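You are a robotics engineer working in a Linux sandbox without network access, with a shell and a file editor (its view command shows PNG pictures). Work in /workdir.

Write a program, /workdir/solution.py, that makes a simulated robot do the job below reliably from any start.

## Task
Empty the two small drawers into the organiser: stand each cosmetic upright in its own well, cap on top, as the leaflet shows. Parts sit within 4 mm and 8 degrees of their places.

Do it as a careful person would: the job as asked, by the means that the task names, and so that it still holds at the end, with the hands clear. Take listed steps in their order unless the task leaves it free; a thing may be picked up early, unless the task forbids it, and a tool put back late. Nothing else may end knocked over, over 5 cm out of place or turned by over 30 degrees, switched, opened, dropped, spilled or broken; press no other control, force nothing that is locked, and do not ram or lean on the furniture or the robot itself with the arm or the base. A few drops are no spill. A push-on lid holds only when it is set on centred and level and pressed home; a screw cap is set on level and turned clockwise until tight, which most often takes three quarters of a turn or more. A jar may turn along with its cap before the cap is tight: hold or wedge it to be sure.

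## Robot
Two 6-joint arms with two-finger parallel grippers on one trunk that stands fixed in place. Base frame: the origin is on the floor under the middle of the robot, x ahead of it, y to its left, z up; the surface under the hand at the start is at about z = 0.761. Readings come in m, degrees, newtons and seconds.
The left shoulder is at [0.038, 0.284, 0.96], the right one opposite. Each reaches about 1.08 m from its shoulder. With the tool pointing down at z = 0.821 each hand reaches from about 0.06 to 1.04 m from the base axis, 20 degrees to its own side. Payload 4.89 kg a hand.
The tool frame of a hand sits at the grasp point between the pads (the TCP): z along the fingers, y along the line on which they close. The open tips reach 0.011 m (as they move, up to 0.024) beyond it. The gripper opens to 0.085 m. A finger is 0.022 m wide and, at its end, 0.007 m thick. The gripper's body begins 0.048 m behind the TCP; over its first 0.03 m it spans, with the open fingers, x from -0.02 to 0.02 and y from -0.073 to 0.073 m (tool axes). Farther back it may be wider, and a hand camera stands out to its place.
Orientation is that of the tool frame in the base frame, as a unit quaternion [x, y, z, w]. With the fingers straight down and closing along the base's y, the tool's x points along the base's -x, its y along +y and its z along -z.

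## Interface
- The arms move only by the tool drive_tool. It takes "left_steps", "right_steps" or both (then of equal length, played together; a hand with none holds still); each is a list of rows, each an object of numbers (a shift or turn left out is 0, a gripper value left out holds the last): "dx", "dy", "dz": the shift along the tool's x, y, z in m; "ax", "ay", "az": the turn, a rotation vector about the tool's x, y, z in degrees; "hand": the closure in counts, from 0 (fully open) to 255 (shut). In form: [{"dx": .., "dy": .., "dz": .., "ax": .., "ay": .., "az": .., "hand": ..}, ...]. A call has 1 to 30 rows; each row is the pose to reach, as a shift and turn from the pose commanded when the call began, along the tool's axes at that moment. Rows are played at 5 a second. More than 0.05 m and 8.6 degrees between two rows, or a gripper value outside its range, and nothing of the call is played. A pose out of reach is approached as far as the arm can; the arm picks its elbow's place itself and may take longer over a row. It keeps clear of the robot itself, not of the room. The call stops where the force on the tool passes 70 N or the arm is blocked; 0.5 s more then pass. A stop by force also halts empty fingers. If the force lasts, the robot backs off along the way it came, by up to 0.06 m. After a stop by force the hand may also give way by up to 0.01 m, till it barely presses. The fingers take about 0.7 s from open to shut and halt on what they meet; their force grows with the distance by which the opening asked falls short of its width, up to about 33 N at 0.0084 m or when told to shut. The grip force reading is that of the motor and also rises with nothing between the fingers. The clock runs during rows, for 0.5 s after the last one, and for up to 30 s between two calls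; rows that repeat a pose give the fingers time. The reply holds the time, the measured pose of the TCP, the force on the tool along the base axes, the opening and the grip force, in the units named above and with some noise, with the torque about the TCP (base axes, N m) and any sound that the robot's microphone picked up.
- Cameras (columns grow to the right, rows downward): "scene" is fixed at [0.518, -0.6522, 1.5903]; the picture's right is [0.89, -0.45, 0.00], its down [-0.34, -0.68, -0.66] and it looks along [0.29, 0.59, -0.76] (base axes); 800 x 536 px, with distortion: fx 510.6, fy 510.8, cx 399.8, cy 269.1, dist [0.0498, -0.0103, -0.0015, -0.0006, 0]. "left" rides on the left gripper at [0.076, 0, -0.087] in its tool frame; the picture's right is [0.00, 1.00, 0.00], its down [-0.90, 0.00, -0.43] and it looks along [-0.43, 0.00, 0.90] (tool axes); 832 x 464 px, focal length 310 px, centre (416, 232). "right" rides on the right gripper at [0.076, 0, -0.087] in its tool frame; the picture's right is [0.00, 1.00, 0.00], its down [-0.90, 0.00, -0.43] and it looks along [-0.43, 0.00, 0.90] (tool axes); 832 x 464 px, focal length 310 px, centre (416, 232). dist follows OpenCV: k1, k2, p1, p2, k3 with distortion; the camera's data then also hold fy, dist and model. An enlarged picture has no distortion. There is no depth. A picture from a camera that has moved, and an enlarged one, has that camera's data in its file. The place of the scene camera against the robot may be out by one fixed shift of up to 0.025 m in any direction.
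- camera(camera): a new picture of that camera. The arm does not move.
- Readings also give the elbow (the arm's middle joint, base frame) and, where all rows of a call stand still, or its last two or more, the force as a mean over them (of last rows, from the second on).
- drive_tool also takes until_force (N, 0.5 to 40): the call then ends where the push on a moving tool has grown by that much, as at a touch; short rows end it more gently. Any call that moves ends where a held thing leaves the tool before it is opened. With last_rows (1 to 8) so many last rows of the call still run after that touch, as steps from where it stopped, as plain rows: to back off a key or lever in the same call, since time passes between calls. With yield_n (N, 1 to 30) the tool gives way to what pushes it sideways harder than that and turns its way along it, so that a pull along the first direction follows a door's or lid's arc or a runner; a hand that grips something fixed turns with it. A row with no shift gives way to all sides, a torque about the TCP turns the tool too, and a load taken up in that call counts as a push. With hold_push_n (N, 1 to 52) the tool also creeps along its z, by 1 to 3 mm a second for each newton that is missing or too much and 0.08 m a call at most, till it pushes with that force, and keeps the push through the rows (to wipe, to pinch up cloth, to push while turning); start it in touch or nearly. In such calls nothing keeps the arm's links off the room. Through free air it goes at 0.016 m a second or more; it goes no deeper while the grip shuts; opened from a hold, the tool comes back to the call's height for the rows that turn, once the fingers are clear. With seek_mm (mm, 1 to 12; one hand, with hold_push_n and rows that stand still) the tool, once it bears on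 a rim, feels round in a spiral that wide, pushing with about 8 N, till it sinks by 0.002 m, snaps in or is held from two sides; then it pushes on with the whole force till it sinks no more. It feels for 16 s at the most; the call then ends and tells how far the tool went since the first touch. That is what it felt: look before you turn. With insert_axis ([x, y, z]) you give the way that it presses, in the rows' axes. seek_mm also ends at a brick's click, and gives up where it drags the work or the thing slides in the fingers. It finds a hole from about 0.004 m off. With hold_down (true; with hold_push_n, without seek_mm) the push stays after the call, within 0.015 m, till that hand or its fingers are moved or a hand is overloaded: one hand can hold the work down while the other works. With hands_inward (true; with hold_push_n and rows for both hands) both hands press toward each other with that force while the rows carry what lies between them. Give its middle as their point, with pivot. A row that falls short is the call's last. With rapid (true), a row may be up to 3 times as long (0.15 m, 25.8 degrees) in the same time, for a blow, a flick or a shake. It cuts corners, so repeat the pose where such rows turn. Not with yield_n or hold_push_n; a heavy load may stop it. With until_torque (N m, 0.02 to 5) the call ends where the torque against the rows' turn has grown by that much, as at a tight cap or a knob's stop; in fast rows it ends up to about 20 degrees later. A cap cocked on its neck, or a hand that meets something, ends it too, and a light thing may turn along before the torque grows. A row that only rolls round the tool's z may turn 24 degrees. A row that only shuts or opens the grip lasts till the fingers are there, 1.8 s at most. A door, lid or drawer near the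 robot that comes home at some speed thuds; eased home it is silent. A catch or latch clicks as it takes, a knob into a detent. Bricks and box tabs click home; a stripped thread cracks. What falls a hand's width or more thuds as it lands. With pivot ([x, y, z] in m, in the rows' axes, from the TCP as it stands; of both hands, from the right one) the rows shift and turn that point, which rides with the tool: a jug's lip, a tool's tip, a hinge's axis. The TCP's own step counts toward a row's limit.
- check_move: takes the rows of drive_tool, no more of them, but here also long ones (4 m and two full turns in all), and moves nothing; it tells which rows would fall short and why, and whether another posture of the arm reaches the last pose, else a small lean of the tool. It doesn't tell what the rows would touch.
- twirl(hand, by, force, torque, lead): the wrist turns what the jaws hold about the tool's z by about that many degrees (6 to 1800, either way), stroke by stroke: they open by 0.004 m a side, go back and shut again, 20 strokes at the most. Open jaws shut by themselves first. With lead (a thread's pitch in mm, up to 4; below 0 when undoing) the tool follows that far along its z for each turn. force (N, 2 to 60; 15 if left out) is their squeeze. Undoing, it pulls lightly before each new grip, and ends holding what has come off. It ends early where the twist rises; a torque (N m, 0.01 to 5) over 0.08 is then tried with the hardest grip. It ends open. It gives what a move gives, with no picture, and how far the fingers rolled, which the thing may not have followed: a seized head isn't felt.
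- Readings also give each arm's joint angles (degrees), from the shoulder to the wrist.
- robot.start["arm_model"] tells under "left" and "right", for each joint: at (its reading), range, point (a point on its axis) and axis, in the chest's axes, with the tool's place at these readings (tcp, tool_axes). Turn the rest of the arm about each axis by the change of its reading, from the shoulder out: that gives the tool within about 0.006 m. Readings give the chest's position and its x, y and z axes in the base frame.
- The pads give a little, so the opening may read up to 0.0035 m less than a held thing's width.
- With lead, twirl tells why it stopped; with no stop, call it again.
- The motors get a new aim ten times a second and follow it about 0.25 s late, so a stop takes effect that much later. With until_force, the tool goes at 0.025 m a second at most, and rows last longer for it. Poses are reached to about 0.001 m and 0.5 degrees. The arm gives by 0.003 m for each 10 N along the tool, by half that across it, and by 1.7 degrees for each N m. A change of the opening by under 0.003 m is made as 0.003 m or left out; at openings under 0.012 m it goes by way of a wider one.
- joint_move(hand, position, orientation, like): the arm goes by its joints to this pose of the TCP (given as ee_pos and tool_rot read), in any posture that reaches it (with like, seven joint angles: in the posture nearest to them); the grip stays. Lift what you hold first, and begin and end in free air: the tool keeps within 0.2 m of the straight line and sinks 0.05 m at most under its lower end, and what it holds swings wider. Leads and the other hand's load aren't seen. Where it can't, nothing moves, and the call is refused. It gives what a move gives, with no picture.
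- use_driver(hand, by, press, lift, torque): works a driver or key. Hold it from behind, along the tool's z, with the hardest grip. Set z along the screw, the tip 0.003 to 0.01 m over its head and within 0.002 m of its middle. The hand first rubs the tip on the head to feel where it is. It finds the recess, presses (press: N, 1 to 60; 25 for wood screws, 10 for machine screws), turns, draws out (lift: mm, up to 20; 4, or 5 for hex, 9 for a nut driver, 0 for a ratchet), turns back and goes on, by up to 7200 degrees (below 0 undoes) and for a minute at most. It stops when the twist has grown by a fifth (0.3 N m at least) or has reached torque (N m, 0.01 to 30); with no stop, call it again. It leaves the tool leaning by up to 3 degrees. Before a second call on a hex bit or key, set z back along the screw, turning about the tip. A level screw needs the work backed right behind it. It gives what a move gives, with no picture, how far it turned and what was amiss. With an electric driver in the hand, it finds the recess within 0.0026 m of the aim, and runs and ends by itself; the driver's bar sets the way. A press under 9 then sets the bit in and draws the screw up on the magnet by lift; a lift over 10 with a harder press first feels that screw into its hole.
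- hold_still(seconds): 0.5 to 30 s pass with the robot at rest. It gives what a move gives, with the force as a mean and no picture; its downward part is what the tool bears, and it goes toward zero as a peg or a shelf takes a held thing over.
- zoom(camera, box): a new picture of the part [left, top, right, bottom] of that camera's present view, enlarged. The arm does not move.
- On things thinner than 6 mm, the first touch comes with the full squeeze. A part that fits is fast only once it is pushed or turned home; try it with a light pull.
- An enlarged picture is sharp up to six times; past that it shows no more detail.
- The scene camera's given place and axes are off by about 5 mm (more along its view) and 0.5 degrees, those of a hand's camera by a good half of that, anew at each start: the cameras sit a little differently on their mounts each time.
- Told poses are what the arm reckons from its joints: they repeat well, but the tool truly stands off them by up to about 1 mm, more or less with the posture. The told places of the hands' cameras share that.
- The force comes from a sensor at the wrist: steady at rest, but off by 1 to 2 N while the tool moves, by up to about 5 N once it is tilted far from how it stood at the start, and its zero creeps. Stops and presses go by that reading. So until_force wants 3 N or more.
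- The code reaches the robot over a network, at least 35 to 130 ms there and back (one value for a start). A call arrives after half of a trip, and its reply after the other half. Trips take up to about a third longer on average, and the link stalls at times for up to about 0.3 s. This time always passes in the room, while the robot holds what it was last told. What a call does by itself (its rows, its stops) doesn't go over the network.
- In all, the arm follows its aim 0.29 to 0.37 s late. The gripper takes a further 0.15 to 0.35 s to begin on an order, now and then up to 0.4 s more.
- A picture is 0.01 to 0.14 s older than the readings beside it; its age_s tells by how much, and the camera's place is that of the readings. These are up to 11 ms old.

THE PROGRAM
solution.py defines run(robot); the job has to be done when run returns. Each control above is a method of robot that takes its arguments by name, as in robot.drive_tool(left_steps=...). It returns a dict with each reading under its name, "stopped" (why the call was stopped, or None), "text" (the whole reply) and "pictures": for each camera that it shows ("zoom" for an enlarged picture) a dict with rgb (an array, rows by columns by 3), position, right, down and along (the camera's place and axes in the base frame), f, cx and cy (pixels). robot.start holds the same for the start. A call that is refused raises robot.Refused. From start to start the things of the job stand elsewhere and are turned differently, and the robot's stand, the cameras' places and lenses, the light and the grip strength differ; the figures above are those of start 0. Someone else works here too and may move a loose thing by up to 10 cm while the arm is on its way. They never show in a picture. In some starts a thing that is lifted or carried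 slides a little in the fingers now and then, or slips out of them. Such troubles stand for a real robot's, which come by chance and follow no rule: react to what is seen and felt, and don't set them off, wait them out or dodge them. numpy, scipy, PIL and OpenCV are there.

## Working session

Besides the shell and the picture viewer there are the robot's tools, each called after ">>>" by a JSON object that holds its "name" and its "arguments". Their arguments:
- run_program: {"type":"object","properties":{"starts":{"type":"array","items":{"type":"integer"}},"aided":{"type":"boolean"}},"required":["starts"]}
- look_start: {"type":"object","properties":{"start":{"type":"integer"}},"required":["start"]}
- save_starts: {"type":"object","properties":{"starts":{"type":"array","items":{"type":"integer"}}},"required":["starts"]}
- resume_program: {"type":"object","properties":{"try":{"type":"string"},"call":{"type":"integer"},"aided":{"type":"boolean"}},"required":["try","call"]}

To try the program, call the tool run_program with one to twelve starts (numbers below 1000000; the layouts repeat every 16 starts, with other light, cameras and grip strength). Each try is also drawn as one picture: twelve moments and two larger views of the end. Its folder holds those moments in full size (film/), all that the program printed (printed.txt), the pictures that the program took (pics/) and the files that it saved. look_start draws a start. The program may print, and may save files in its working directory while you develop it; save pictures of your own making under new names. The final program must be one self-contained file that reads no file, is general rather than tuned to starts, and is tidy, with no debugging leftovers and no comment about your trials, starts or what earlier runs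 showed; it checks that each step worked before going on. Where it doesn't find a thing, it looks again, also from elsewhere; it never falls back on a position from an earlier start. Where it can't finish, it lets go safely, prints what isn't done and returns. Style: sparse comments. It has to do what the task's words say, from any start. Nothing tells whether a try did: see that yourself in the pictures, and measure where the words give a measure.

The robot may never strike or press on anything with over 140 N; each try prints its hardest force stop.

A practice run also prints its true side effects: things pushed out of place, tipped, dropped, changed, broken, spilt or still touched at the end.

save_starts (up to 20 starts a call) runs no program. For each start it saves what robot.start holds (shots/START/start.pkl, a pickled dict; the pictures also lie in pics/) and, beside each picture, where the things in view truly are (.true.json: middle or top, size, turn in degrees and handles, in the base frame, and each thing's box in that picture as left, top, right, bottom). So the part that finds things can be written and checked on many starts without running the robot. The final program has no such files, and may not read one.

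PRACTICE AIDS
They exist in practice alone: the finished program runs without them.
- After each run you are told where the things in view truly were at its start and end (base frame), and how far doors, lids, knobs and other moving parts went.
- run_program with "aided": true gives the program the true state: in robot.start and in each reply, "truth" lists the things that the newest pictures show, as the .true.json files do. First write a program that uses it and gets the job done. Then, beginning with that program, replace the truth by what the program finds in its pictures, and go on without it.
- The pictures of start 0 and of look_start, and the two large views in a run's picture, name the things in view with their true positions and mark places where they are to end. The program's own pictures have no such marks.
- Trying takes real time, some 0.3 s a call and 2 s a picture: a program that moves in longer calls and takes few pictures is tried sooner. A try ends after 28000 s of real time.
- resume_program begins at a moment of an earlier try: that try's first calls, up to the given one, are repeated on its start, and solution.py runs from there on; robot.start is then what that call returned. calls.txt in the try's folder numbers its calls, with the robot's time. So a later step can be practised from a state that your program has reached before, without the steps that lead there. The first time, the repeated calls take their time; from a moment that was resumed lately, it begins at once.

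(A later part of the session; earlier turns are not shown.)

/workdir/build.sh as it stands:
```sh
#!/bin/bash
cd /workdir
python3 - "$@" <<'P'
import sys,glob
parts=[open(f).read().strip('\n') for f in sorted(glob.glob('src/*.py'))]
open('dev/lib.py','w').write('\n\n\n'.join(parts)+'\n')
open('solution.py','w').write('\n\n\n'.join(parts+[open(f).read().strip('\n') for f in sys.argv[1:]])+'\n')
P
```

```bash
cd /workdir && ./build.sh && sed -n 1,520p solution.py
```

```text
"""Empty the two drawers into the cosmetics organiser, as the leaflet shows.

Poses are 4x4 matrices in the base frame. A cosmetic's own frame sits in the middle of
its foot with z toward the cap; the organiser's sits under its middle with x to the back.
"""
from collections import namedtuple
from contextlib import suppress
from functools import cached_property, lru_cache
from itertools import product

import cv2
import numpy as np
from scipy.optimize import least_squares
from scipy.spatial.transform import Rotation

MM = 0.001
DEG = np.pi / 180
UP = np.array([0.0, 0.0, 1.0])
RANDOM = np.random.default_rng(0)


# ---------------------------------------------------------------- geometry

def dot(a, b):
    return np.einsum("...i,...i->...", a, b)


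def norm(v):
    return np.sqrt(dot(v, v))


def unit(v):
    v = np.asarray(v, float)
    return v / (norm(v)[..., None] + 1e-12)


def vectors(*parts):
    return np.stack(np.broadcast_arrays(*parts), -1).astype(float)


def grid(*axes):
    return [a.ravel() for a in np.meshgrid(*axes, indexing="ij")]


def pose_of(axes, place):
    axes, place = np.asarray(axes), np.asarray(place)
    pose = np.zeros(np.broadcast_shapes(axes.shape[:-2], place.shape[:-1]) + (4, 4))
    pose[..., :3, :3], pose[..., :3, 3], pose[..., 3, 3] = axes, place, 1
    return pose


def turn(rotvec):
    rotvec = np.asarray(rotvec, float)
    axes = Rotation.from_rotvec(rotvec.reshape(-1, 3)).as_matrix()
    return pose_of(axes.reshape(rotvec.shape[:-1] + (3, 3)), np.zeros(3))


def shift(x, y, z):
    return pose_of(np.eye(3), vectors(x, y, z))


def yaw(angle):
    return turn(vectors(0, 0, angle))


def pitch(angle):
    return turn(vectors(0, angle, 0))


def motion(step):
    """The pose made of a shift and a rotation vector, six numbers in all."""
    return pose_of(turn(step[..., 3:])[..., :3, :3], step[..., :3])


def rotvec_of(pose):
    return Rotation.from_matrix(pose[..., :3, :3]).as_rotvec()


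def inverse(pose):
    axes = np.swapaxes(pose[..., :3, :3], -1, -2)
    return pose_of(axes, -(axes @ pose[..., :3, 3:])[..., 0])


def origin(pose):
    return pose[..., :3, 3]


def axis(pose):
    return pose[..., :3, 2]


def moved(pose, by):
    return pose_of(pose[..., :3, :3], origin(pose) + by)


def apply(pose, points):
    return points @ np.swapaxes(pose[..., :3, :3], -1, -2) + pose[..., None, :3, 3]


def lean(pose):
    return np.arccos(np.clip(pose[..., 2, 2], -1, 1))


def heading(vector):
    return np.arctan2(vector[..., 1], vector[..., 0])


def apart(a, b):
    """The distance and the angle between two poses."""
    change = inverse(a) @ b
    return norm(origin(change)), norm(rotvec_of(change))


def unspun(pose, like):
    """The pose turned about its own z, so that its x comes nearest to that of like."""
    y = unit(np.cross(axis(pose), like[..., :3, 0]))
    return pose_of(np.stack([np.cross(y, axis(pose)), y, axis(pose)], -1), origin(pose))


# A box whose four upright edges are rounded, up to a cylinder.
Solid = namedtuple("Solid", "pose half rounding")


def block(pose, x, y, z, rounding=0.0):
    spans = np.array([x, y, z], float)
    return Solid(pose @ shift(*spans.mean(1)), np.ptp(spans, axis=1) / 2, rounding)


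def clearance(balls, solids, enough=0.03):
    """The least gap, up to enough, between each set of balls (x, y, z, radius) and the solids."""
    flat = balls.reshape(-1, 4)
    gaps = np.full(len(flat), float(enough))
    low, high = (flat[:, :3] - flat[:, 3:] - enough).T.copy(), (flat[:, :3] + flat[:, 3:] + enough).T.copy()
    for solid in solids:
        middle, size = origin(solid.pose)[:, None], np.abs(solid.pose[:3, :3]) @ solid.half[:, None]
        near = np.flatnonzero(((low < middle + size) & (high > middle - size)).all(0))
        out = np.abs((flat[near, :3] - origin(solid.pose)) @ solid.pose[:3, :3]) - solid.half
        x, y, z = out[:, 0] + solid.rounding, out[:, 1] + solid.rounding, out[:, 2]
        side = corner_distance(x, y) - solid.rounding
        gaps[near] = np.minimum(gaps[near], corner_distance(side, z) - flat[near, 3])
    return gaps.reshape(balls.shape[:-1]).min(-1)


def distance_to(points, solids, enough):
    return clearance(np.insert(points, 3, 0, -1)[..., None, :], solids, enough)


def corner_distance(a, b):
    return np.hypot(np.maximum(a, 0), np.maximum(b, 0)) + np.minimum(np.maximum(a, b), 0)


def place_balls(pose, balls):
    centres = apply(pose, balls[..., :3])
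    return np.concatenate([centres, np.broadcast_to(balls[..., 3:], centres.shape[:-1] + (1,))], -1)


def hidden(points, eye, solids):
    """Which points have one of the solids between them and the eye."""
    result = np.zeros(np.broadcast_shapes(points.shape, eye.shape)[:-1], bool)
    for solid in solids:
        start = (points - origin(solid.pose)) @ solid.pose[:3, :3]
        ray = (eye - origin(solid.pose)) @ solid.pose[:3, :3] - start + 1e-12
        a, b = (-solid.half - start) / ray, (solid.half - start) / ray
        start, ray = start[..., :2], ray[..., :2]
        radius = norm(solid.half[:2] - solid.rounding) + solid.rounding
        nearest = -dot(start, ray) / dot(ray, ray)
        within = np.sqrt(np.maximum(nearest ** 2 + (radius ** 2 - dot(start, start)) / dot(ray, ray), 0))
        enter = np.maximum(np.minimum(a, b).max(-1), nearest - within)
        leave = np.minimum(np.maximum(a, b).min(-1), nearest + within)
        result |= (enter < leave) & (enter > 0) & (enter < 1)
    return result


def optimise(score, start, spread, rounds=12, count=120, about=np.zeros(3)):
    """Cross-entropy search for the best pose near start; spread is per base axis, shift and turn."""
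    pivot = origin(start @ shift(*about))

    def posed(steps):
        return moved(motion(steps * spread) @ moved(start, -pivot), pivot)

    mean, cover = np.zeros(6), np.eye(6)
    weights = np.log(16.5 / np.arange(1, 17))
    weights /= weights.sum()
    for _ in range(rounds):
        steps = mean + RANDOM.standard_normal((count, 6)) @ np.linalg.cholesky(cover).T
        steps[0] = mean
        best = steps[np.argsort(-score(posed(steps)))[:len(weights)]]
        mean, previous = weights @ best, mean
        best = best - (mean + previous) / 2
        cover = 0.35 * cover + 0.65 * (best.T * weights) @ best + 1e-8 * np.eye(6)
    found = posed(mean)
    return found, float(score(found[None])[0])


# ---------------------------------------------------------------- what the things are like

ROUGH_HEIGHT = 0.765
PITCH, TIERS = 0.054, (0.056, 0.041, 0.026)
WELL_DEPTH, WELL_PLAY, CHAMFER = 0.021, 0.001, 0.0012
DRAWER_HALF, WALL = (0.13, 0.12), 0.007
DRAWER_FLOOR, DRAWER_RIM, DRAWER_FRONT = 0.005, 0.033, 0.041
BOARD_HALF, BOARD_THICKNESS = (0.16, 0.41), 0.006
LEAFLET_HALF = (0.149, 0.21)

# Hue in degrees and saturation.
COLOURS = {
    "pink": (339, 0.41), "teal": (189, 0.57), "lime": (81, 0.68), "navy": (222, 0.44),
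    "mint": (149, 0.54), "lilac": (263, 0.48), "apricot": (21, 0.7), "brick": (6, 0.67),
    "blue": (211, 0.8), "pale blue": (211, 0.41), "yellow": (50, 0.9), "pale yellow": (46, 0.38),
    "red": (4, 0.82), "pale red": (3, 0.36), "rose": (330, 0.19)}


def rectangle(half_x, half_y, count):
    share = (np.arange(count) + 0.5) / count * 2 - 1
    points = [vectors(s * half_x, share * half_y, 0) for s in (1, -1)]
    points += [vectors(share * half_x, s * half_y, 0) for s in (1, -1)]
    outward = np.repeat([[1.0, 0, 0], [-1, 0, 0], [0, 1, 0], [0, -1, 0]], count, 0)
    return np.vstack(points), outward


def outline(half):
    """Sixteen points round a circle or an oblong, and the way out at each."""
    if half[0] != half[1]:
        return rectangle(*half, 4)
    angles = (np.arange(16) + 0.5) * np.pi / 8
    outward = vectors(np.cos(angles), np.sin(angles), 0)
    return half[0] * outward, outward


class Part:
    """A round or oblong stretch of a cosmetic, given in mm; top is the radius that it tapers to."""

    def __init__(self, low, high, half, colour=None, top=None):
        self.low, self.high, self.colour = low * MM, high * MM, colour
        self.half = np.ones(2) * half * MM
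        self.taper = 1 if top is None else top / half
        self.rounding = self.half[0] if np.isscalar(half) else 2 * MM

    def solid(self, pose, inset=0.0, taper=1.0):
        x, y = self.half * taper - inset
        return block(pose, (-x, x), (-y, y), (self.low + inset, self.high - inset), self.rounding * taper - inset)

    def at(self, points, share):
        """Points of the part's section, moved that share of the way up."""
        return points * (1 + share * (self.taper - 1)) + (self.low + share * (self.high - self.low)) * UP


class Item:
    """A cosmetic: its well, its rough shape, and the parts by which it is recognised, the plainest first."""

    def __init__(self, name, row, column, shape, looks, droop=0.0):
        self.name, self.shape, self.looks, self.droop = name, shape, looks, droop
        self.well = np.array([(1 - row) * PITCH, (1.5 - column) * PITCH, TIERS[row] - WELL_DEPTH])
        self.half, self.length = shape[0].half, shape[-1].high
        self.round = self.half[0] == self.half[1]
        self.flip = shift(0, 0, self.length) @ pitch(np.pi)

    def solids(self, pose):
        return [part.solid(pose) for part in self.shape]

    def balls(self, pose):
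        balls = [(0, 0, z, part.half.max()) for part in self.shape
                 for z in np.linspace(part.low + 0.6 * part.half.max(), part.high - 0.6 * part.half.max(), 5)]
        return place_balls(pose, np.array(balls))

    def like(self, pose, other):
        """Of the poses that look the same as this one, the nearest to the other."""
        if self.round:
            return unspun(pose, other)
        return pose if pose[:3, 0] @ other[:3, 0] > 0 else pose @ yaw(np.pi)

    def middle(self, pose):
        return origin(pose) + axis(pose) * self.length / 2

    def count_near(self, pose, others):
        return sum(norm(self.middle(pose) - self.middle(other)) < 0.03 for other in others)

    def corners(self, pose, margin=0.0):
        x, y = self.half + margin
        return apply(pose, vectors(*grid((-x, x), (-y, y), (-margin, self.length + margin))))

    def lowest(self, pose):
        up = pose[..., 2, :3]
        drops = [np.abs(up[..., :2]) @ (part.half - part.rounding) + part.rounding * norm(up[..., :2])
                 - np.minimum(part.low * up[..., 2], part.high * up[..., 2]) for part in self.shape]
        return pose[..., 2, 3] - np.max(drops, 0)

    def resting(self, count):
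        """The ways in which it can stand or lie, in that many directions."""
        around = yaw(np.arange(count) * 2 * np.pi / count)
        ways = [around[:1] if self.round else around[:count // 2], around @ pitch(np.pi / 2 + self.droop)]
        ways.append(pitch(np.pi)[None] if self.round else ways[1] @ yaw(np.pi / 2))
        return np.concatenate(ways)


def cologne(colour):
    return ([Part(0, 72, (9, 16)), Part(72, 99, 8.4)],
            [Part(8.5, 68, (7, 14.1), colour), Part(0.5, 71, (8.7, 15.7), "glass"), Part(72, 98.6, 8.4, colour)])


def varnish(colour):
    return ([Part(0, 33, 12), Part(33, 78, 7.3)],
            [Part(4.5, 27.7, 10.9, colour), Part(27.7, 33, 10.9, colour, top=7.5), Part(2.2, 28.6, 12, "glass"),
             Part(37, 77.2, 7.6, "black", top=6.8)], 6 * DEG)


def balm(colour):
    return ([Part(0, 76, 9.3)],
            [Part(0.1, 21.7, 9.3, colour), Part(21.7, 51.9, 9.45, "pale " + colour), Part(51.9, 75.6, 9.3, "rose")])


# In the order of the leaflet's steps; rows count from the back and columns from the left.
ITEMS = [
    Item("lotus cologne", 0, 1, *cologne("pink")),
    Item("lime roll-on", 0, 0, [Part(0, 91, 21.8)],
         [Part(44, 89.5, 21.8, "lime", top=20.4), Part(2.2, 44, 21.8, "lime")]),
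    Item("night cream jar", 0, 3, [Part(0, 45, 21.8)], [Part(30.4, 44.8, 21.6, "navy"), Part(2.5, 30.4, 21.6, "grey")]),
    Item("vetiver cologne", 0, 2, *cologne("teal")),
    Item("mint nail varnish", 1, 1, *varnish("mint")),
    Item("lilac nail varnish", 1, 0, *varnish("lilac")),
    Item("musk oil roller", 1, 3, [Part(0, 66, 10.9)],
         [Part(5.9, 38.3, 11.2, "ribbed"), Part(0.6, 5.9, 10.5, "black"), Part(38.3, 41.3, 11.2),
          Part(44.7, 64.7, 8.9, "ribbed")]),
    Item("apricot nail varnish", 1, 2, *varnish("apricot")),
    Item("blueberry lip balm", 2, 1, *balm("blue")),
    Item("banana lip balm", 2, 0, *balm("yellow")),
    Item("brick lipstick", 2, 3, [Part(0, 66, 9.2)],
         [Part(0.2, 7.1, 9.2, "brick"), Part(7.1, 28, 9.2, "black"), Part(28, 59.4, 9.2, "black"), Part(59.4, 66, 9.2)]),
    Item("melon lip balm", 2, 2, *balm("red"))]


# ---------------------------------------------------------------- arms

FULL_OPENING = 0.0853
HOVER = 0.06
TOUCH, PUSH = 6, 9


class Trouble(Exception):
    """A step did not work out."""


def call(robot, control, **arguments):
    try:
        return getattr(robot, control)(**arguments)
    except robot.Refused as refusal:
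        raise Trouble(f"{control} was refused: {refusal}") from refusal


def tip_reach(opening):
    return np.interp(opening, [0, 0.022, 0.035, 0.052, 0.07, FULL_OPENING],
                     [0.0245, 0.0243, 0.0235, 0.0212, 0.0168, 0.011])


def finger_balls(opening):
    """Both fingers as balls in the tool frame."""
    # Across, out from the pad's face, back from the tip and radius, in mm.
    finger = [(x, y, 1, 1) for x in (-10, 10) for y in (1, 6)]
    finger += [(0, 3.5, 4, 3.5)] + [(x, 3, z, 3.5) for x in (-8, 8) for z in (4, 11, 18, 26, 34)]
    finger += [(x, 6.5, z, 7) for x in (-5, 5) for z in (12, 20, 28, 36)]
    finger += [(x, y, z, 8) for x in (-11, 0, 11) for y, z in ((8, 44), (16, 47), (24, 50))]
    balls = np.array(finger) * MM
    balls[:, 1] += opening / 2
    balls[:, 2] = tip_reach(opening) - balls[:, 2]
    knuckle = np.array([0, balls[-1, 1], balls[-1, 2], 0.011])
    elbow = np.array([0, 0.042 + 0.1 * opening, -0.055 - 0.35 * opening, 0.013])
    links = [ball + [x, 0, 0, 0] for ball in np.linspace(knuckle, elbow, 4)[1:] for x in (-0.008, 0.008)]
    balls = np.vstack([balls, links])
    return np.vstack([balls, balls * [1, -1, 1, 1]])


# The gripper's body, its camera and the box opposite, as balls in the tool frame.
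BODY_BALLS = MM * np.array(
    [(x, y, -59, 11.5) for x in (-10, 0, 10) for y in (-24, -12, 0, 12, 24)]
    + [(0, y, -84, 29) for y in (-16, 16)] + [(0, 0, z, 41) for z in (-110, -135, -160)]
    + [(83, 0, -100, 23), (55, 0, -112, 15)]
    + [(-45, y, z, 20) for y in (-10, 10) for z in (-95, -122)])


class Arm:
    """One arm, kept in the elbow-up posture in which it starts."""

    def __init__(self, robot, side):
        self.robot, self.side = robot, side
        self.inward = 1 if side == "right" else -1
        self.mirror = np.array([1, self.inward, 1])
        model = robot.start["arm_model"][side]
        point, hinge = np.array(model["point"]), np.array(model["axis"])
        self.base = point[0] + robot.start["chest position"]
        self.upper = norm(np.cross(point[3] - point[1], hinge[1]))
        self.fore = norm(np.cross(point[4] - point[3], hinge[1]))
        self.offset = abs((point[5] - point[0]) @ hinge[1])
        self.wrist = abs((point[6] - point[5]) @ hinge[5])
        self.hand = abs((model["tcp"] - point[5]) @ hinge[6])
        self.limits = (np.delete(model["range"], 2, 0) + [5, -5]) * DEG
        self.limits[4] = 20 * DEG, 160 * DEG
        self.read(robot.start)
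        self.asked = self.opening

    def read(self, reply):
        axes = Rotation.from_quat(reply[f"{self.side}_tool_rot"]).as_matrix()
        self.pose = pose_of(axes, reply[f"{self.side}_ee_pos"])
        self.opening = reply[f"{self.side}_width"]
        self.force = np.array(reply[f"{self.side}_ft_force"])

    def joints(self, pose):
        z, x = axis(pose) * self.mirror, pose[..., :3, 0] * self.mirror
        centre = (origin(pose) - self.base) * self.mirror - self.hand * z
        pan = heading(centre) - np.arcsin(np.minimum(1, self.offset / norm(centre[..., :2])))
        out = vectors(np.cos(pan), np.sin(pan), 0)
        across = np.cross(UP, out)
        link = unit(np.cross(z, across))
        end = centre - self.wrist * link
        r, h = dot(end, out), end[..., 2]
        bend = (r * r + h * h - self.upper ** 2 - self.fore ** 2) / (2 * self.upper * self.fore)
        elbow = np.arccos(np.clip(bend, -1, 1))
        lift = np.arctan2(r, h) - np.arctan2(self.fore * np.sin(elbow), self.upper + self.fore * np.cos(elbow))
        nod = lift + elbow - np.arctan2(-link[..., 2], dot(link, out))
        swing = np.arccos(np.clip(dot(z, across), -1, 1))
        roll = np.arctan2(dot(np.cross(x, link), z), -dot(link, x))
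        return vectors(pan, lift, elbow, nod, swing, roll)

    def skeleton(self, joints):
        """The tool's pose, and the points at which the arm bends."""
        pan, lift, elbow, nod, swing, roll = np.moveaxis(joints, -1, 0)[..., None]
        out = vectors(np.cos(pan[..., 0]), np.sin(pan[..., 0]), 0)
        across = np.cross(UP, out)

        def ray(angle):
            return np.sin(angle) * out + np.cos(angle) * UP

        link = ray(lift + elbow - nod + np.pi / 2)
        z = np.cos(swing) * across - np.sin(swing) * ray(lift + elbow - nod)
        x = -np.cos(roll) * link - np.sin(roll) * np.cross(z, link)
        bones = [self.upper * ray(lift), self.fore * ray(lift + elbow), self.offset * across,
                 self.wrist * link, self.hand * z]
        points = self.base + np.cumsum(bones, 0) * self.mirror
        x, z = x * self.mirror, z * self.mirror
        return pose_of(np.stack([x, np.cross(z, x), z], -1), points[-1]), points

    def slack(self, pose):
        """How far the joints stay from their limits; below zero the pose is out of reach."""
        joints = self.joints(pose)
        return np.minimum(joints - self.limits[:, 0], self.limits[:, 1] - joints).min(-1)

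    def link_balls(self, pose):
        points = self.skeleton(self.joints(pose))[1]
        shares = (np.linspace(0, 1, 11), (-0.15, 0.3, 0.6), (-0.25, 0.2, 0.6), (-0.1, 0.05, 0.2))
        centres = np.stack([a + (b - a) * share for a, b, along in zip(points, points[1:], shares)
                            for share in along], -2)
        return np.concatenate([centres, np.full(centres.shape[:-1] + (1,), 0.05)], -1)

    def balls(self, pose, opening):
        hand = place_balls(pose, np.vstack([finger_balls(opening), BODY_BALLS]))
        return np.concatenate([hand, self.link_balls(pose)], -2)

    def solids(self, pose):
        balls = np.vstack([self.link_balls(pose), place_balls(pose, BODY_BALLS[-6:])])
        around = [Solid(shift(*ball[:3]), np.full(3, ball[3] + 0.015), ball[3]) for ball in balls]
        return around + [block(pose, (-0.055, 0.055), (-0.09, 0.09), (-0.19, 0.04))]

    def sweep(self, start, goal):
        """Poses, a row apart, that turn as evenly moving joints would and go as straight as the reach allows."""
        a, b = self.joints(start), self.joints(goal)
        count = 1
        while True:
            swung = self.skeleton(np.linspace(a, b, count + 1))[0]
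            bow = np.linspace(origin(start), origin(goal), count + 1) - origin(swung)
            options = moved(swung, np.linspace(1, 0, 5)[:, None, None] * bow)
            slack = self.slack(options).min(1)
            poses = options[np.argmax(slack >= min(slack[-1] - DEG, 20 * DEG))]
            distances, angles = apart(poses[:-1], poses[1:])
            excess = max(distances.max() / 0.03, angles.max() / (7 * DEG))
            if excess <= 1:
                return np.concatenate([poses[1:-1], goal[None]])
            count = max(count + 1, int(count * excess))

    def line(self, goal, step=0.015, start=None):
        start = self.pose if start is None else start
        change = inverse(start) @ goal
        whole = np.r_[origin(change), rotvec_of(change)]
        count = int(max(norm(whole[:3]) / step, norm(whole[3:]) / (4 * DEG))) + 1
        return start @ motion(np.linspace(0, 1, count + 1)[1:, None] * whole)

    def drive(self, poses, opening=None, **options):
        """Play the poses and settle at the last one. Returns why the arm stopped early, if it did."""
        poses = np.concatenate([poses, poses[-1:]])
        grip = {}
        if opening is not None:
            self.asked = opening
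            grip = {"hand": int(np.clip(round(255 * (1 - opening / FULL_OPENING)), 0, 255))}
        for part in np.array_split(poses, -(-len(poses) // 30)):
            steps = inverse(self.pose) @ part
            numbers = np.hstack([origin(steps), rotvec_of(steps) / DEG]).tolist()
            rows = [dict(zip(("dx", "dy", "dz", "ax", "ay", "az"), row), **grip) for row in numbers]
            reply = call(self.robot, "drive_tool", **{f"{self.side}_steps": rows}, **options)
            self.read(reply)
            if reply["stopped"]:
                return reply["stopped"]
        return None

    def set_opening(self, opening):
        self.drive(np.array([self.pose] * 2), opening)

    def rise(self):
        self.drive(self.line(moved(self.pose, HOVER * UP), 0.01))


# ---------------------------------------------------------------- pictures

EDGE_WAYS = 12


def blurred(image, sigma):
    if sigma < 5:
        return cv2.GaussianBlur(image, (0, 0), sigma)
    return cv2.pyrUp(blurred(cv2.pyrDown(image), sigma / 2), dstsize=image.shape[1::-1])


def sample(image, pixels):
```

```bash
cd /workdir && sed -n 520,1000p solution.py
```

```text
def sample(image, pixels):
    spots = np.asarray(pixels, np.float32).reshape(-1, pixels.shape[-2], 2)
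    values = [cv2.remap(image, spots[i:i + 30000], None, cv2.INTER_LINEAR, borderMode=cv2.BORDER_REPLICATE)
              for i in range(0, len(spots), 30000)]
    return np.concatenate(values).reshape(pixels.shape[:-1] + image.shape[2:])


def told_pose(picture):
    axes = np.stack([picture["right"], picture["down"], picture["along"]], 1)
    return pose_of(Rotation.from_matrix(axes).as_matrix(), picture["position"])


class Camera:
    def __init__(self, robot, name, arm=None):
        self.robot, self.name, self.arm = robot, name, arm
        self.first = robot.start["pictures"][name]
        self.size = np.array(self.first["rgb"].shape[1::-1], float)
        self.seat = told_pose(self.first) if arm is None else inverse(arm.pose) @ told_pose(self.first)
        self.mount_error = np.zeros(6)
        self.mount_doubt = np.repeat([0.003, 0.3 * DEG] if arm else [0.012, 0.5 * DEG], 3) * [1, 1, 2, 1, 1, 1]
        self.white = np.ones(3, np.float32)

    def pose(self):
        return (self.arm.pose @ self.seat if self.arm else self.seat) @ motion(self.mount_error)

    def pixels(self, points):
        local = apply(inverse(self.pose()), points)
        flat = np.clip(local[:, :2] / np.maximum(local[:, 2:], 0.01), -3, 3)
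        flat *= 1 + self.first.get("dist", [0])[0] * dot(flat, flat)[:, None]
        return flat * self.first["f"] + [self.first["cx"], self.first["cy"]]

    def sees(self, points, balls):
        """The share of the points that are in view and that no ball hides."""
        eye = origin(self.pose())
        ahead = unit(points - eye) @ (balls[:, :3] - eye).T
        aside = norm(balls[:, :3] - eye) ** 2 - ahead ** 2
        blocked = (aside < balls[:, 3] ** 2) & (ahead > balls[:, 3]) & (ahead < norm(points - eye)[:, None])
        pixels = self.pixels(points)
        return (((pixels > 0) & (pixels < self.size)).all(1) & ~blocked.any(1)).mean()

    def box(self, points):
        """The part of the camera's view that holds the points, or None if they are out of it."""
        size, pixels = self.size, self.pixels(points)
        low, high = np.maximum(pixels.min(0), 0), np.minimum(pixels.max(0), size)
        if (high - low < 8).any():
            return None
        half = size / 2 * np.clip(((high - low) / size).max(), 1 / 6, 1)
        middle = np.clip((low + high) / 2, half, size - half)
        return np.clip(np.r_[middle - half, middle + half].round(), 0, np.tile(size, 2)).astype(int).tolist()


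class View:
    """One picture, with the balls of the robot that may stand in front of things."""

    def __init__(self, camera, picture, balls):
        self.camera, self.rgb, self.balls = camera, np.asarray(picture["rgb"]), balls
        self.told = told_pose(picture)
        self.focal = np.array([picture["f"], picture.get("fy", picture["f"])])
        self.centre = np.array([picture["cx"], picture["cy"]]) - 0.5
        self.size = np.array(self.rgb.shape[1::-1])
        self.mount()

    def mount(self):
        self.pose = self.told @ motion(self.camera.mount_error)

    @property
    def eye(self):
        return origin(self.pose)

    def project(self, points, pose=None):
        pose = self.pose if pose is None else pose
        local = (points - origin(pose)) @ pose[:3, :3]
        return self.centre + self.focal * local[..., :2] / np.maximum(local[..., 2:], 0.005)

    def project_from(self, poses, points):
        """Where points appear that are given in the frame of each pose."""
        local = np.float32(inverse(self.pose) @ poses)
        x, y, z = np.moveaxis(local[:, :3, :3] @ np.swapaxes(np.float32(points), -1, -2) + local[:, :3, 3:], 1, 0)
        z = np.maximum(z, 0.005)
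        return np.stack([float(c) + float(f) * u / z for c, f, u in zip(self.centre, self.focal, (x, y))], -1)

    def ray(self, pixel):
        return unit(vectors(*np.moveaxis((pixel - self.centre) / self.focal, -1, 0), 1) @ self.pose[:3, :3].T)

    def at_height(self, pixel, height):
        ray = self.ray(pixel)
        return self.eye + ray * ((height - self.eye[2]) / np.minimum(ray[..., 2], -0.01))[..., None]

    def scale(self, point):
        """Pixels to the metre at that point."""
        return self.focal[0] / max((point - self.eye) @ axis(self.pose), 0.05)

    def across(self, points, tangents):
        """Where edges through the points appear, and their normals in the picture."""
        pixels = self.project(points)
        along = unit(self.project(points + 1e-4 * tangents) - pixels)
        return pixels, vectors(along[..., 1], -along[..., 0])

    @cached_property
    def depth(self):
        """How far each pixel sees before it meets the robot."""
        depth = np.full(self.rgb.shape[:2], 9, np.float32)
        balls = self.balls[(self.balls[:, :3] - self.eye) @ axis(self.pose) > self.balls[:, 3]]
        distances = norm(balls[:, :3] - self.eye) - balls[:, 3]
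        sight = unit(balls[:, None, :3] - self.eye)
        side = unit(np.cross(sight, self.pose[:3, 1]))
        ring = outline((1, 1))[0]
        rims = ring[:, :1] * side + ring[:, 1:2] * np.cross(sight, side)
        shapes = self.project(balls[:, None, :3] + (balls[:, None, 3:] + 0.0015) * rims)
        for i in np.argsort(-distances):
            cv2.fillConvexPoly(depth, np.clip(shapes[i], -9999, 9999).astype(np.int32), float(distances[i]))
        depth[:2] = depth[-2:] = depth[:, :2] = depth[:, -2:] = 0
        return depth

    def free(self, point):
        """A mask of the pixels in which the robot hides nothing as far away as the point."""
        return (self.depth > norm(point - self.eye)).astype(np.float32)

    def shows(self, points, solids):
        column, row = np.moveaxis(np.clip(self.project(points), 0, self.size - 1).round().astype(int), -1, 0)
        return (self.depth[row, column] > norm(points - self.eye)) & ~hidden(points, self.eye, solids)

    @cached_property
    def logs(self):
        return np.log(blurred(self.rgb.astype(np.float32), 0.8) + 12)

    @cached_property
    def whiteness(self):
        return self.logs.min(2)

    @cached_property
    def woodness(self):
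        return self.logs[..., 0] - self.logs[..., 2]

    @cached_property
    def edge_gaps(self):
        """Quarter pixels to the nearest edge, in one map below the other for each direction of edge."""
        image = np.sqrt(blurred(self.rgb.astype(np.float32), 1.1) + 8)
        dx, dy = (cv2.Sobel(image, cv2.CV_32F, *order, scale=100) for order in ((1, 0), (0, 1)))
        facing = np.arctan2(2 * dot(dx, dy), dot(dx, dx) - dot(dy, dy))
        size = np.sqrt(dot(dx, dx) + dot(dy, dy))
        grain = max(np.percentile(size[::3, ::3], 35), 10)
        edges = cv2.Canny(np.int16(size * np.cos(facing / 2)), np.int16(size * np.sin(facing / 2)),
                          2.4 * grain, 4.5 * grain, L2gradient=True) > 0
        gaps = [cv2.distanceTransform(np.uint8(~edges | (np.cos(facing - angle) < 0.75)), cv2.DIST_L2, 3)
                for angle in np.arange(EDGE_WAYS, dtype=np.float32) * 2 * np.pi / EDGE_WAYS]
        return np.vstack([cv2.convertScaleAbs(gap, alpha=4) for gap in gaps])

    @cached_property
    def hsv(self):
        hue, saturation, value = cv2.split(cv2.cvtColor(
            blurred(self.rgb.astype(np.float32), 1) / np.float32(self.camera.white), cv2.COLOR_RGB2HSV))
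        return hue, saturation * value / (value + 4), value

    def ribs(self, millimetre):
        """Where there is a fine colourless pattern, in a patch no wider than a cosmetic."""
        size = max(millimetre, 1)
        colour = blurred(self.rgb / np.float32(self.camera.white), 2 * size)
        dull = np.clip((colour.min(2) / (colour.max(2) + 1) - 0.65) / 0.12, 0, 1)
        ripple = blurred(np.abs(blurred(self.whiteness, 0.3 * size) - blurred(self.whiteness, size)), 1.5 * size)
        wide = cv2.morphologyEx(ripple, cv2.MORPH_OPEN, np.ones((int(30 * millimetre) | 1,) * 2))
        return dull * np.clip((ripple - wide) / 0.06 - 0.15, 0, 1)

    def likeness(self, colour, near):
        """For each pixel, from 0 to 1, how well it goes with the colour."""
        hue, saturation, value = self.hsv
        if colour == "black":
            return 1 / (1 + np.square(np.square(value / 45)))
        if colour == "grey":
            return np.exp(-np.square(saturation / 0.3)) * np.clip(value / 40 - 1, 0, 1)
        if colour == "ribbed":
            return self.ribs(MM * self.scale(near))
        usual_hue, usual_saturation = COLOURS[colour]
        off = 180 - np.abs(180 - np.abs(hue - usual_hue))
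        return np.exp(-np.square(off * usual_saturation / 8) - np.square((saturation / usual_saturation - 1) / 0.4))


# ---------------------------------------------------------------- organiser, drawers and leaflet

# Points on edges, the way across each toward its darker side, and the way along it.
Edges = namedtuple("Edges", "points outward along")


def edges_of(points, outward):
    return Edges(points, outward, np.cross(outward, UP))


def organiser_edges():
    """The rims of the wells, then the outline of the tiers, and how many of them are rims."""
    points, outward = [], []
    for item in ITEMS:
        rim, normals = outline(item.half + WELL_PLAY + CHAMFER)
        points.append(rim + item.well + WELL_DEPTH * UP)
        outward.append(-normals)
    rims = sum(map(len, points))
    border, normals = rectangle(1.5 * PITCH, 2 * PITCH, 24)
    border[:, 2] = np.take(TIERS, np.clip((1.5 - border[:, 0] / PITCH).astype(int), 0, 2))
    return edges_of(np.vstack(points + [border]), np.vstack(outward + [normals])), rims


def organiser_solids(pose):
    return [block(pose, ((0.5 - row) * PITCH, (1.5 - row) * PITCH), (-2 * PITCH, 2 * PITCH), (0, top))
            for row, top in enumerate(TIERS)]


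def drawer_walls(pose):
    x, y = DRAWER_HALF
    height = (-DRAWER_FLOOR, DRAWER_RIM)
    walls = [block(pose, (s * x, s * (x + WALL)), (-y - WALL, y + WALL), height) for s in (1, -1)]
    walls += [block(pose, (-x, x), (s * y, s * (y + WALL)), height) for s in (1, -1)]
    return walls + [block(pose, (-x - 0.018, -x - 0.004), (-y - 0.01, y + 0.01), (-DRAWER_FLOOR, DRAWER_FRONT)),
                    block(pose, (-x - 0.033, -x - 0.018), (-0.008, 0.008), (0.011, 0.027))]


def leaflet_solids(pose):
    """The leaflet, the chest that it stands on, and the chest's handles."""
    x, y = LEAFLET_HALF
    foot = shift(*origin(pose @ shift(-x, 0, 0))) @ yaw(heading(pose[:3, 1]) - np.pi / 2)
    return [block(pose, (-x, x), (-y, y), (-0.004, 0.002)), block(foot, (0, 0.2), (-y, y), (-0.005, 0.002)),
            block(foot, (0.025, 0.3), (-0.175, 0.175), (-0.2, 0)), block(foot, (-0.005, 0.03), (-0.06, 0.06), (-0.13, 0))]


def drawer_edges(pose, eye):
    """Where the lining ends, as seen from the eye: at a far wall's foot or a near wall's rim."""
    points, outward = rectangle(*DRAWER_HALF, 16)
    near = dot(apply(inverse(pose), eye[None]) - points, outward) > 0
    points[:, 2] = near * np.where(outward[:, 0] < 0, DRAWER_FRONT, DRAWER_RIM)
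    return edges_of(points, -outward)


def contrast_score(views, channel, edges_in, reach, near):
    """A score for poses: how surely the channel falls across the edges, within reach of them."""
    prepared = [(view, blurred(getattr(view, channel), max(0.5, 0.5 * reach * view.scale(near))),
                 view.free(near), edges_in(view)) for view in views]

    def score(poses):
        total = seen = whole = 0
        for view, image, free, edges in prepared:
            inner = view.project(apply(poses, edges.points - reach * edges.outward))
            outer = view.project(apply(poses, edges.points + reach * edges.outward))
            weight = sample(free, inner) * sample(free, outer)
            total = total + (weight * np.tanh((sample(image, inner) - sample(image, outer)) / 0.35)).sum(-1)
            seen, whole = seen + weight.sum(-1), whole + len(edges.points)
        return total / (0.8 * seen + 0.2 * whole)

    return score


def align(views, channel, edges_in, guesses, spread, reaches):
    """The best of the guesses, refined from coarse to fine, and its score."""
    near = origin(guesses).mean(0)
    scores = [contrast_score(views, channel, edges_in, reach, near) for reach in reaches]
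    rating = np.concatenate([scores[0](part) for part in np.array_split(guesses, len(guesses) // 2000 + 1)])
    results = []
    for _ in range(3):
        pose = guesses[rating.argmax()]
        rating[norm(origin(guesses) - origin(pose)) < 0.03] = -np.inf
        for score, reach in zip(scores, reaches):
            pose, value = optimise(score, pose, np.array(spread) * reach / reaches[0], rounds=10, count=90)
        results.append((pose, value))
    return max(results, key=lambda result: result[1])


def guess_organiser(views):
    edges, rims = organiser_edges()
    border = Edges(*(part[rims + 1::3] for part in edges))
    x, y, angle = grid(np.arange(0.6, 1.1, 0.015), np.arange(-0.5, 0.5, 0.015), np.arange(-30, 31, 10) * DEG)
    return align(views, "whiteness", lambda view: border, shift(x, y, ROUGH_HEIGHT) @ yaw(angle),
                 [0.01, 0.01, 0, 0, 0, 5 * DEG], (0.014, 0.008))[0]


def find_drawer(views, organiser, side):
    x, y, angle = grid(np.arange(-0.25, 0.15, 0.015), side * np.arange(0.23, 0.45, 0.015),
                       np.arange(-24, 25, 8) * DEG)
    guesses = organiser @ shift(x, y, DRAWER_FLOOR) @ yaw(angle)
    spread = [0.01, 0.01, 0, 0, 0, 4 * DEG]
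    rough = align(views, "woodness", lambda view: drawer_edges(guesses[len(guesses) // 2], view.eye),
                  guesses, spread, (0.012, 0.006))[0]
    return align(views, "woodness", lambda view: drawer_edges(rough, view.eye),
                 rough[None], spread, (0.008, 0.004, 0.002))


def find_leaflet(views, organiser):
    edges = edges_of(*rectangle(*LEAFLET_HALF, 10))
    x, y, z, angle, slope = RANDOM.uniform([0.15, -0.2, 0.15, -25 * DEG, 45 * DEG],
                                           [0.40, 0.2, 0.35, 25 * DEG, 75 * DEG], (20000, 5)).T
    guesses = organiser @ shift(x, y, z) @ yaw(angle) @ pitch(-slope)
    return align(views, "whiteness", lambda view: edges, guesses,
                 [0.02, 0.02, 0.02, 3 * DEG, 6 * DEG, 6 * DEG], (0.025, 0.012, 0.006, 0.003))


def match_organiser(view, camera_pose, organiser, reach, solids):
    """Pair the organiser's edges with those in the picture, within reach pixels."""
    edges, rims = organiser_edges()
    points = apply(organiser, edges.points)
    pixels = view.project(points, camera_pose)
    normals = view.across(points, edges.along @ organiser[:3, :3].T)[1]
    # A chamfer shows as two edges close together.
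    lower = view.project(apply(organiser, edges.points + CHAMFER * (edges.outward - UP)), camera_pose)
    gap = np.maximum(dot(lower - pixels, normals), 0) * (np.arange(len(points)) < rims)
    offsets = np.arange(-reach, reach + 0.01, 0.2)

    def fall(at):
        before, after = (sample(view.whiteness, pixels[:, None] + (at + s)[..., None] * normals[:, None])
                         for s in (-0.7, 0.7))
        return np.sqrt(np.maximum(np.exp(before) - np.exp(after), 0))

    strength = fall(offsets[None]) + fall(offsets + gap[:, None])
    best = strength.argmax(1)
    visible = view.shows(points, solids)
    good = visible & (strength.max(1) > 3) & (best > 0) & (best < len(offsets) - 1)
    found = pixels + offsets[best, None] * normals
    return edges.points[good], found[good], normals[good], int(visible.sum())


def misfit(view, camera_pose, organiser, match):
    points, found, normals, _ = match
    return dot(view.project(apply(organiser, points), camera_pose) - found, normals)


def register(view, organiser, doubt, solids=()):
    """Fit the organiser to one picture, given the doubt in its pose.

    Returns the pose that it seems to have, the matched edges and the share of edges that agree.
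    """
    scale = view.scale(origin(organiser))
    step = np.zeros(6)
    for reach in np.geomspace(max(3 * MM * scale, 4), 2.5, 4):
        match = match_organiser(view, view.pose, organiser @ motion(step * doubt), reach, solids)

        def residuals(s):
            return np.r_[misfit(view, view.pose, organiser @ motion(s * doubt), match), s]

        step = least_squares(residuals, step, loss="cauchy", f_scale=reach / 3, max_nfev=15).x
    pose = organiser @ motion(step * doubt)
    agreeing = (np.abs(misfit(view, view.pose, pose, match)) < max(0.8, 0.4 * MM * scale)).sum()
    return pose, match, agreeing / max(match[3], 30)


def acquire(view, guess, reach):
    """The organiser's rough pose in a picture, from a guess that may be out by reach."""
    edges = Edges(*(part[::2] for part in organiser_edges()[0]))
    span = np.arange(-reach, reach + MM, 0.005)
    x, y, angle = grid(span, span, 4 * span[::2])
    return align([view], "whiteness", lambda _: edges, guess @ shift(x, y, 0) @ yaw(angle),
                 [0.005, 0.005, 0.005, 0, 0, 2 * DEG], (0.005, 0.003))[0]


def calibrate(matches, organiser):
    """Solve for the organiser's pose and for how each camera sits on its mount."""
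    cameras = list(dict.fromkeys(view.camera for view, _ in matches))

    def unpack(numbers):
        errors = {c: numbers[4 + 6 * i:10 + 6 * i] * c.mount_doubt for i, c in enumerate(cameras)}
        return organiser @ shift(*numbers[:3] * MM) @ yaw(numbers[3] * DEG), errors

    def residuals(numbers):
        pose, errors = unpack(numbers)
        return np.concatenate([misfit(view, view.told @ motion(errors[view.camera]), pose, match)
                               for view, match in matches] + [numbers[4:] * 0.2] * 25)

    fit = least_squares(residuals, np.zeros(4 + 6 * len(cameras)), loss="soft_l1", f_scale=0.5)
    pose, errors = unpack(fit.x)
    for camera, error in errors.items():
        camera.mount_error = error
    for view, _ in matches:
        view.mount()
    return pose


def balance(view, organiser):
    """Take the camera's white from the organiser's top."""
    row, y = grid(np.arange(3), np.array([-1.1, -0.9, -0.1, 0.1, 0.9, 1.1]) * PITCH)
    points = np.vstack([vectors((1 - row + x) * PITCH, y, np.take(TIERS, row)) for x in (-0.4, 0.4)])
    pixels = view.project(apply(organiser, points))
    colours = sample(blurred(view.rgb.astype(np.float32), 2), pixels)
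    usable = (colours.max(1) < 245) & (colours.min(1) > 70) & (sample(view.free(origin(organiser)), pixels) > 0.9)
    return colours[usable] / colours[usable].mean(1, keepdims=True)


# ---------------------------------------------------------------- finding the cosmetics

Find = namedtuple("Find", "pose merit")


def best_first(finds):
    return sorted(finds, key=lambda find: -find.merit)


def edge_marks(part, eyes):
    """Points on a part's rims and flanks as seen from each eye, and the piece of edge that each stands for."""
    ring, outward = outline(part.half)
    shares = np.linspace(0, 1, 2 * int((part.high - part.low) / 0.005) + 3)[1::2]
    points = [part.at(ring, share) for share in (0, 1)]
    pieces = [np.cross(outward, UP) * 0.12 * part.half.sum()] * 2
    for side in (1, -1):
        angle = heading(eyes) + side * np.arccos(np.minimum(part.rounding / norm(eyes[..., :2]), 1))
        out = vectors(np.cos(angle), np.sin(angle), 0)
        flank = np.sign(out) * np.r_[part.half - part.rounding, 0] + part.rounding * out
        points += [part.at(flank, share) for share in shares]
        pieces += [(part.at(flank, 1) - part.at(flank, 0)) / len(shares)] * len(shares)
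    return [np.hstack([np.broadcast_to(a, (len(eyes),) + a.shape[-2:]) for a in marks]) for marks in (points, pieces)]


def skin_marks(part):
    """Points on a part's surface, and normals as long as the area that each stands for."""
    ring, outward = outline(part.half)
    side = outward * (part.high - part.low) * part.half.sum() * np.pi / 32
    end = np.tile(UP * part.half.prod() * np.pi / 4, (4, 1))
    points = [part.at(ring, share) for share in (0.25, 0.75)] + [part.at(0.6 * ring[::4], share) for share in (0, 1)]
    return np.vstack(points), np.vstack([side, side, -end, end])


class Evidence:
    """What one picture says for poses of one cosmetic near a given place.

    Its state is "loose", "held" or "seated". Only while it is loose do the ribs of a mirror finish show for sure.
    """

    def __init__(self, view, item, near, solids, state):
        self.view, self.item, self.near, self.solids = view, item, near, solids
        self.scale = view.scale(near)
        self.looks = [part for part in item.looks if state != "seated" or part.high > WELL_DEPTH + 0.003]
        self.key = self.looks[0].colour
        self.maps = {colour: view.likeness(colour, near)
                     for colour in {part.colour for part in self.looks} - {None, "glass"}}
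        if state != "loose" and self.key == "ribbed":
            for likeness in self.maps.values():
                likeness[:] = 1
        self.opaque = [part.solid(np.eye(4), 0.3 * MM, part.taper) for part in item.looks if part.colour != "glass"]

    def spots(self):
        """Pixels in the middle of patches of the key colour, the plainest first."""
        size = 0.55 * self.looks[0].half.max() * self.scale
        likeness = self.maps[self.key] * self.view.free(self.near)
        heat = blurred(likeness, size) - 0.7 * blurred(likeness, 4 * size)
        peaks = (heat == cv2.dilate(heat, np.ones((2 * int(2 * size) + 1,) * 2))) & (heat > 0.08)
        return np.argwhere(peaks)[np.argsort(-heat[peaks]), ::-1]

    def judge(self, poses, reach):
        """A function that rates poses close to these: sums of agreement and of weight for each kind of mark."""
        view = self.view
        eyes = apply(inverse(poses), view.eye[None])
        solids = in_sight(self.solids, self.item.middle(poses), view.eye, 0.6 * self.item.length)

        def weights(points, amount):
            amount = amount * ~hidden(points, eyes, self.opaque)
            return amount * view.shows(apply(poses, points), solids) / (amount.sum(-1, keepdims=True) + 1e-9)

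        def gather(marks, parts, along):
            colours = np.concatenate([[part.colour] * mark[0].shape[-2] for part, mark in zip(parts, marks)])
            return [np.concatenate(column, along) for column in zip(*marks)] + [colours]

        points, pieces, edge_colours = gather([edge_marks(part, eyes) for part in self.looks], self.looks, 1)
        normals = np.cross(pieces, unit(points - eyes))
        edge_weights = weights(points, norm(normals) * np.where(edge_colours == "glass", 0.5, 1))
        points, normals, edge_weights, edge_colours = (
            np.compress(edge_weights.any(0) | (np.arange(len(edge_colours)) == 0), marks, min(marks.ndim - 1, 1))
            for marks in (points, normals, edge_weights, edge_colours))
        across = (view.project_from(poses, points + unit(normals) * max(reach, 1.2 * MM))
                  - view.project_from(poses, points))
        layer = np.float32(vectors(0, (heading(across) * EDGE_WAYS / np.pi).round() % EDGE_WAYS * view.size[1]))
        key = edge_colours == self.key
        painted = [part for part in self.looks if part.colour in self.maps]
        skin, areas, colours = gather([skin_marks(part) for part in painted], painted, 0)
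        facing = np.maximum(dot(unit(areas), unit(eyes - skin)), 0)
        skin_weights = weights(skin, norm(areas) * facing ** 2)
        kinds = [edge_weights, edge_weights[:, key], skin_weights, skin_weights * (colours == self.key)]

        def rate(poses):
            pixels = view.project_from(poses, points)
            gaps = sample(view.edge_gaps, pixels + layer) / max(4 * reach * self.scale, 4)
            inner, outer = (sample(self.maps[self.key], pixels[:, key] + s * across[:, key]) for s in (1, -1))
            pixels = view.project_from(poses, skin)
            paint = np.zeros(pixels.shape[:-1])
            for colour, likeness in self.maps.items():
                paint[:, colours == colour] = sample(likeness, pixels[:, colours == colour])
            values = [1 / (1 + gaps ** 2), np.abs(inner - outer), paint, paint]
            return np.array([np.broadcast_arrays(dot(value, kind), kind.sum(-1)) for value, kind in zip(values, kinds)])

        return rate
```

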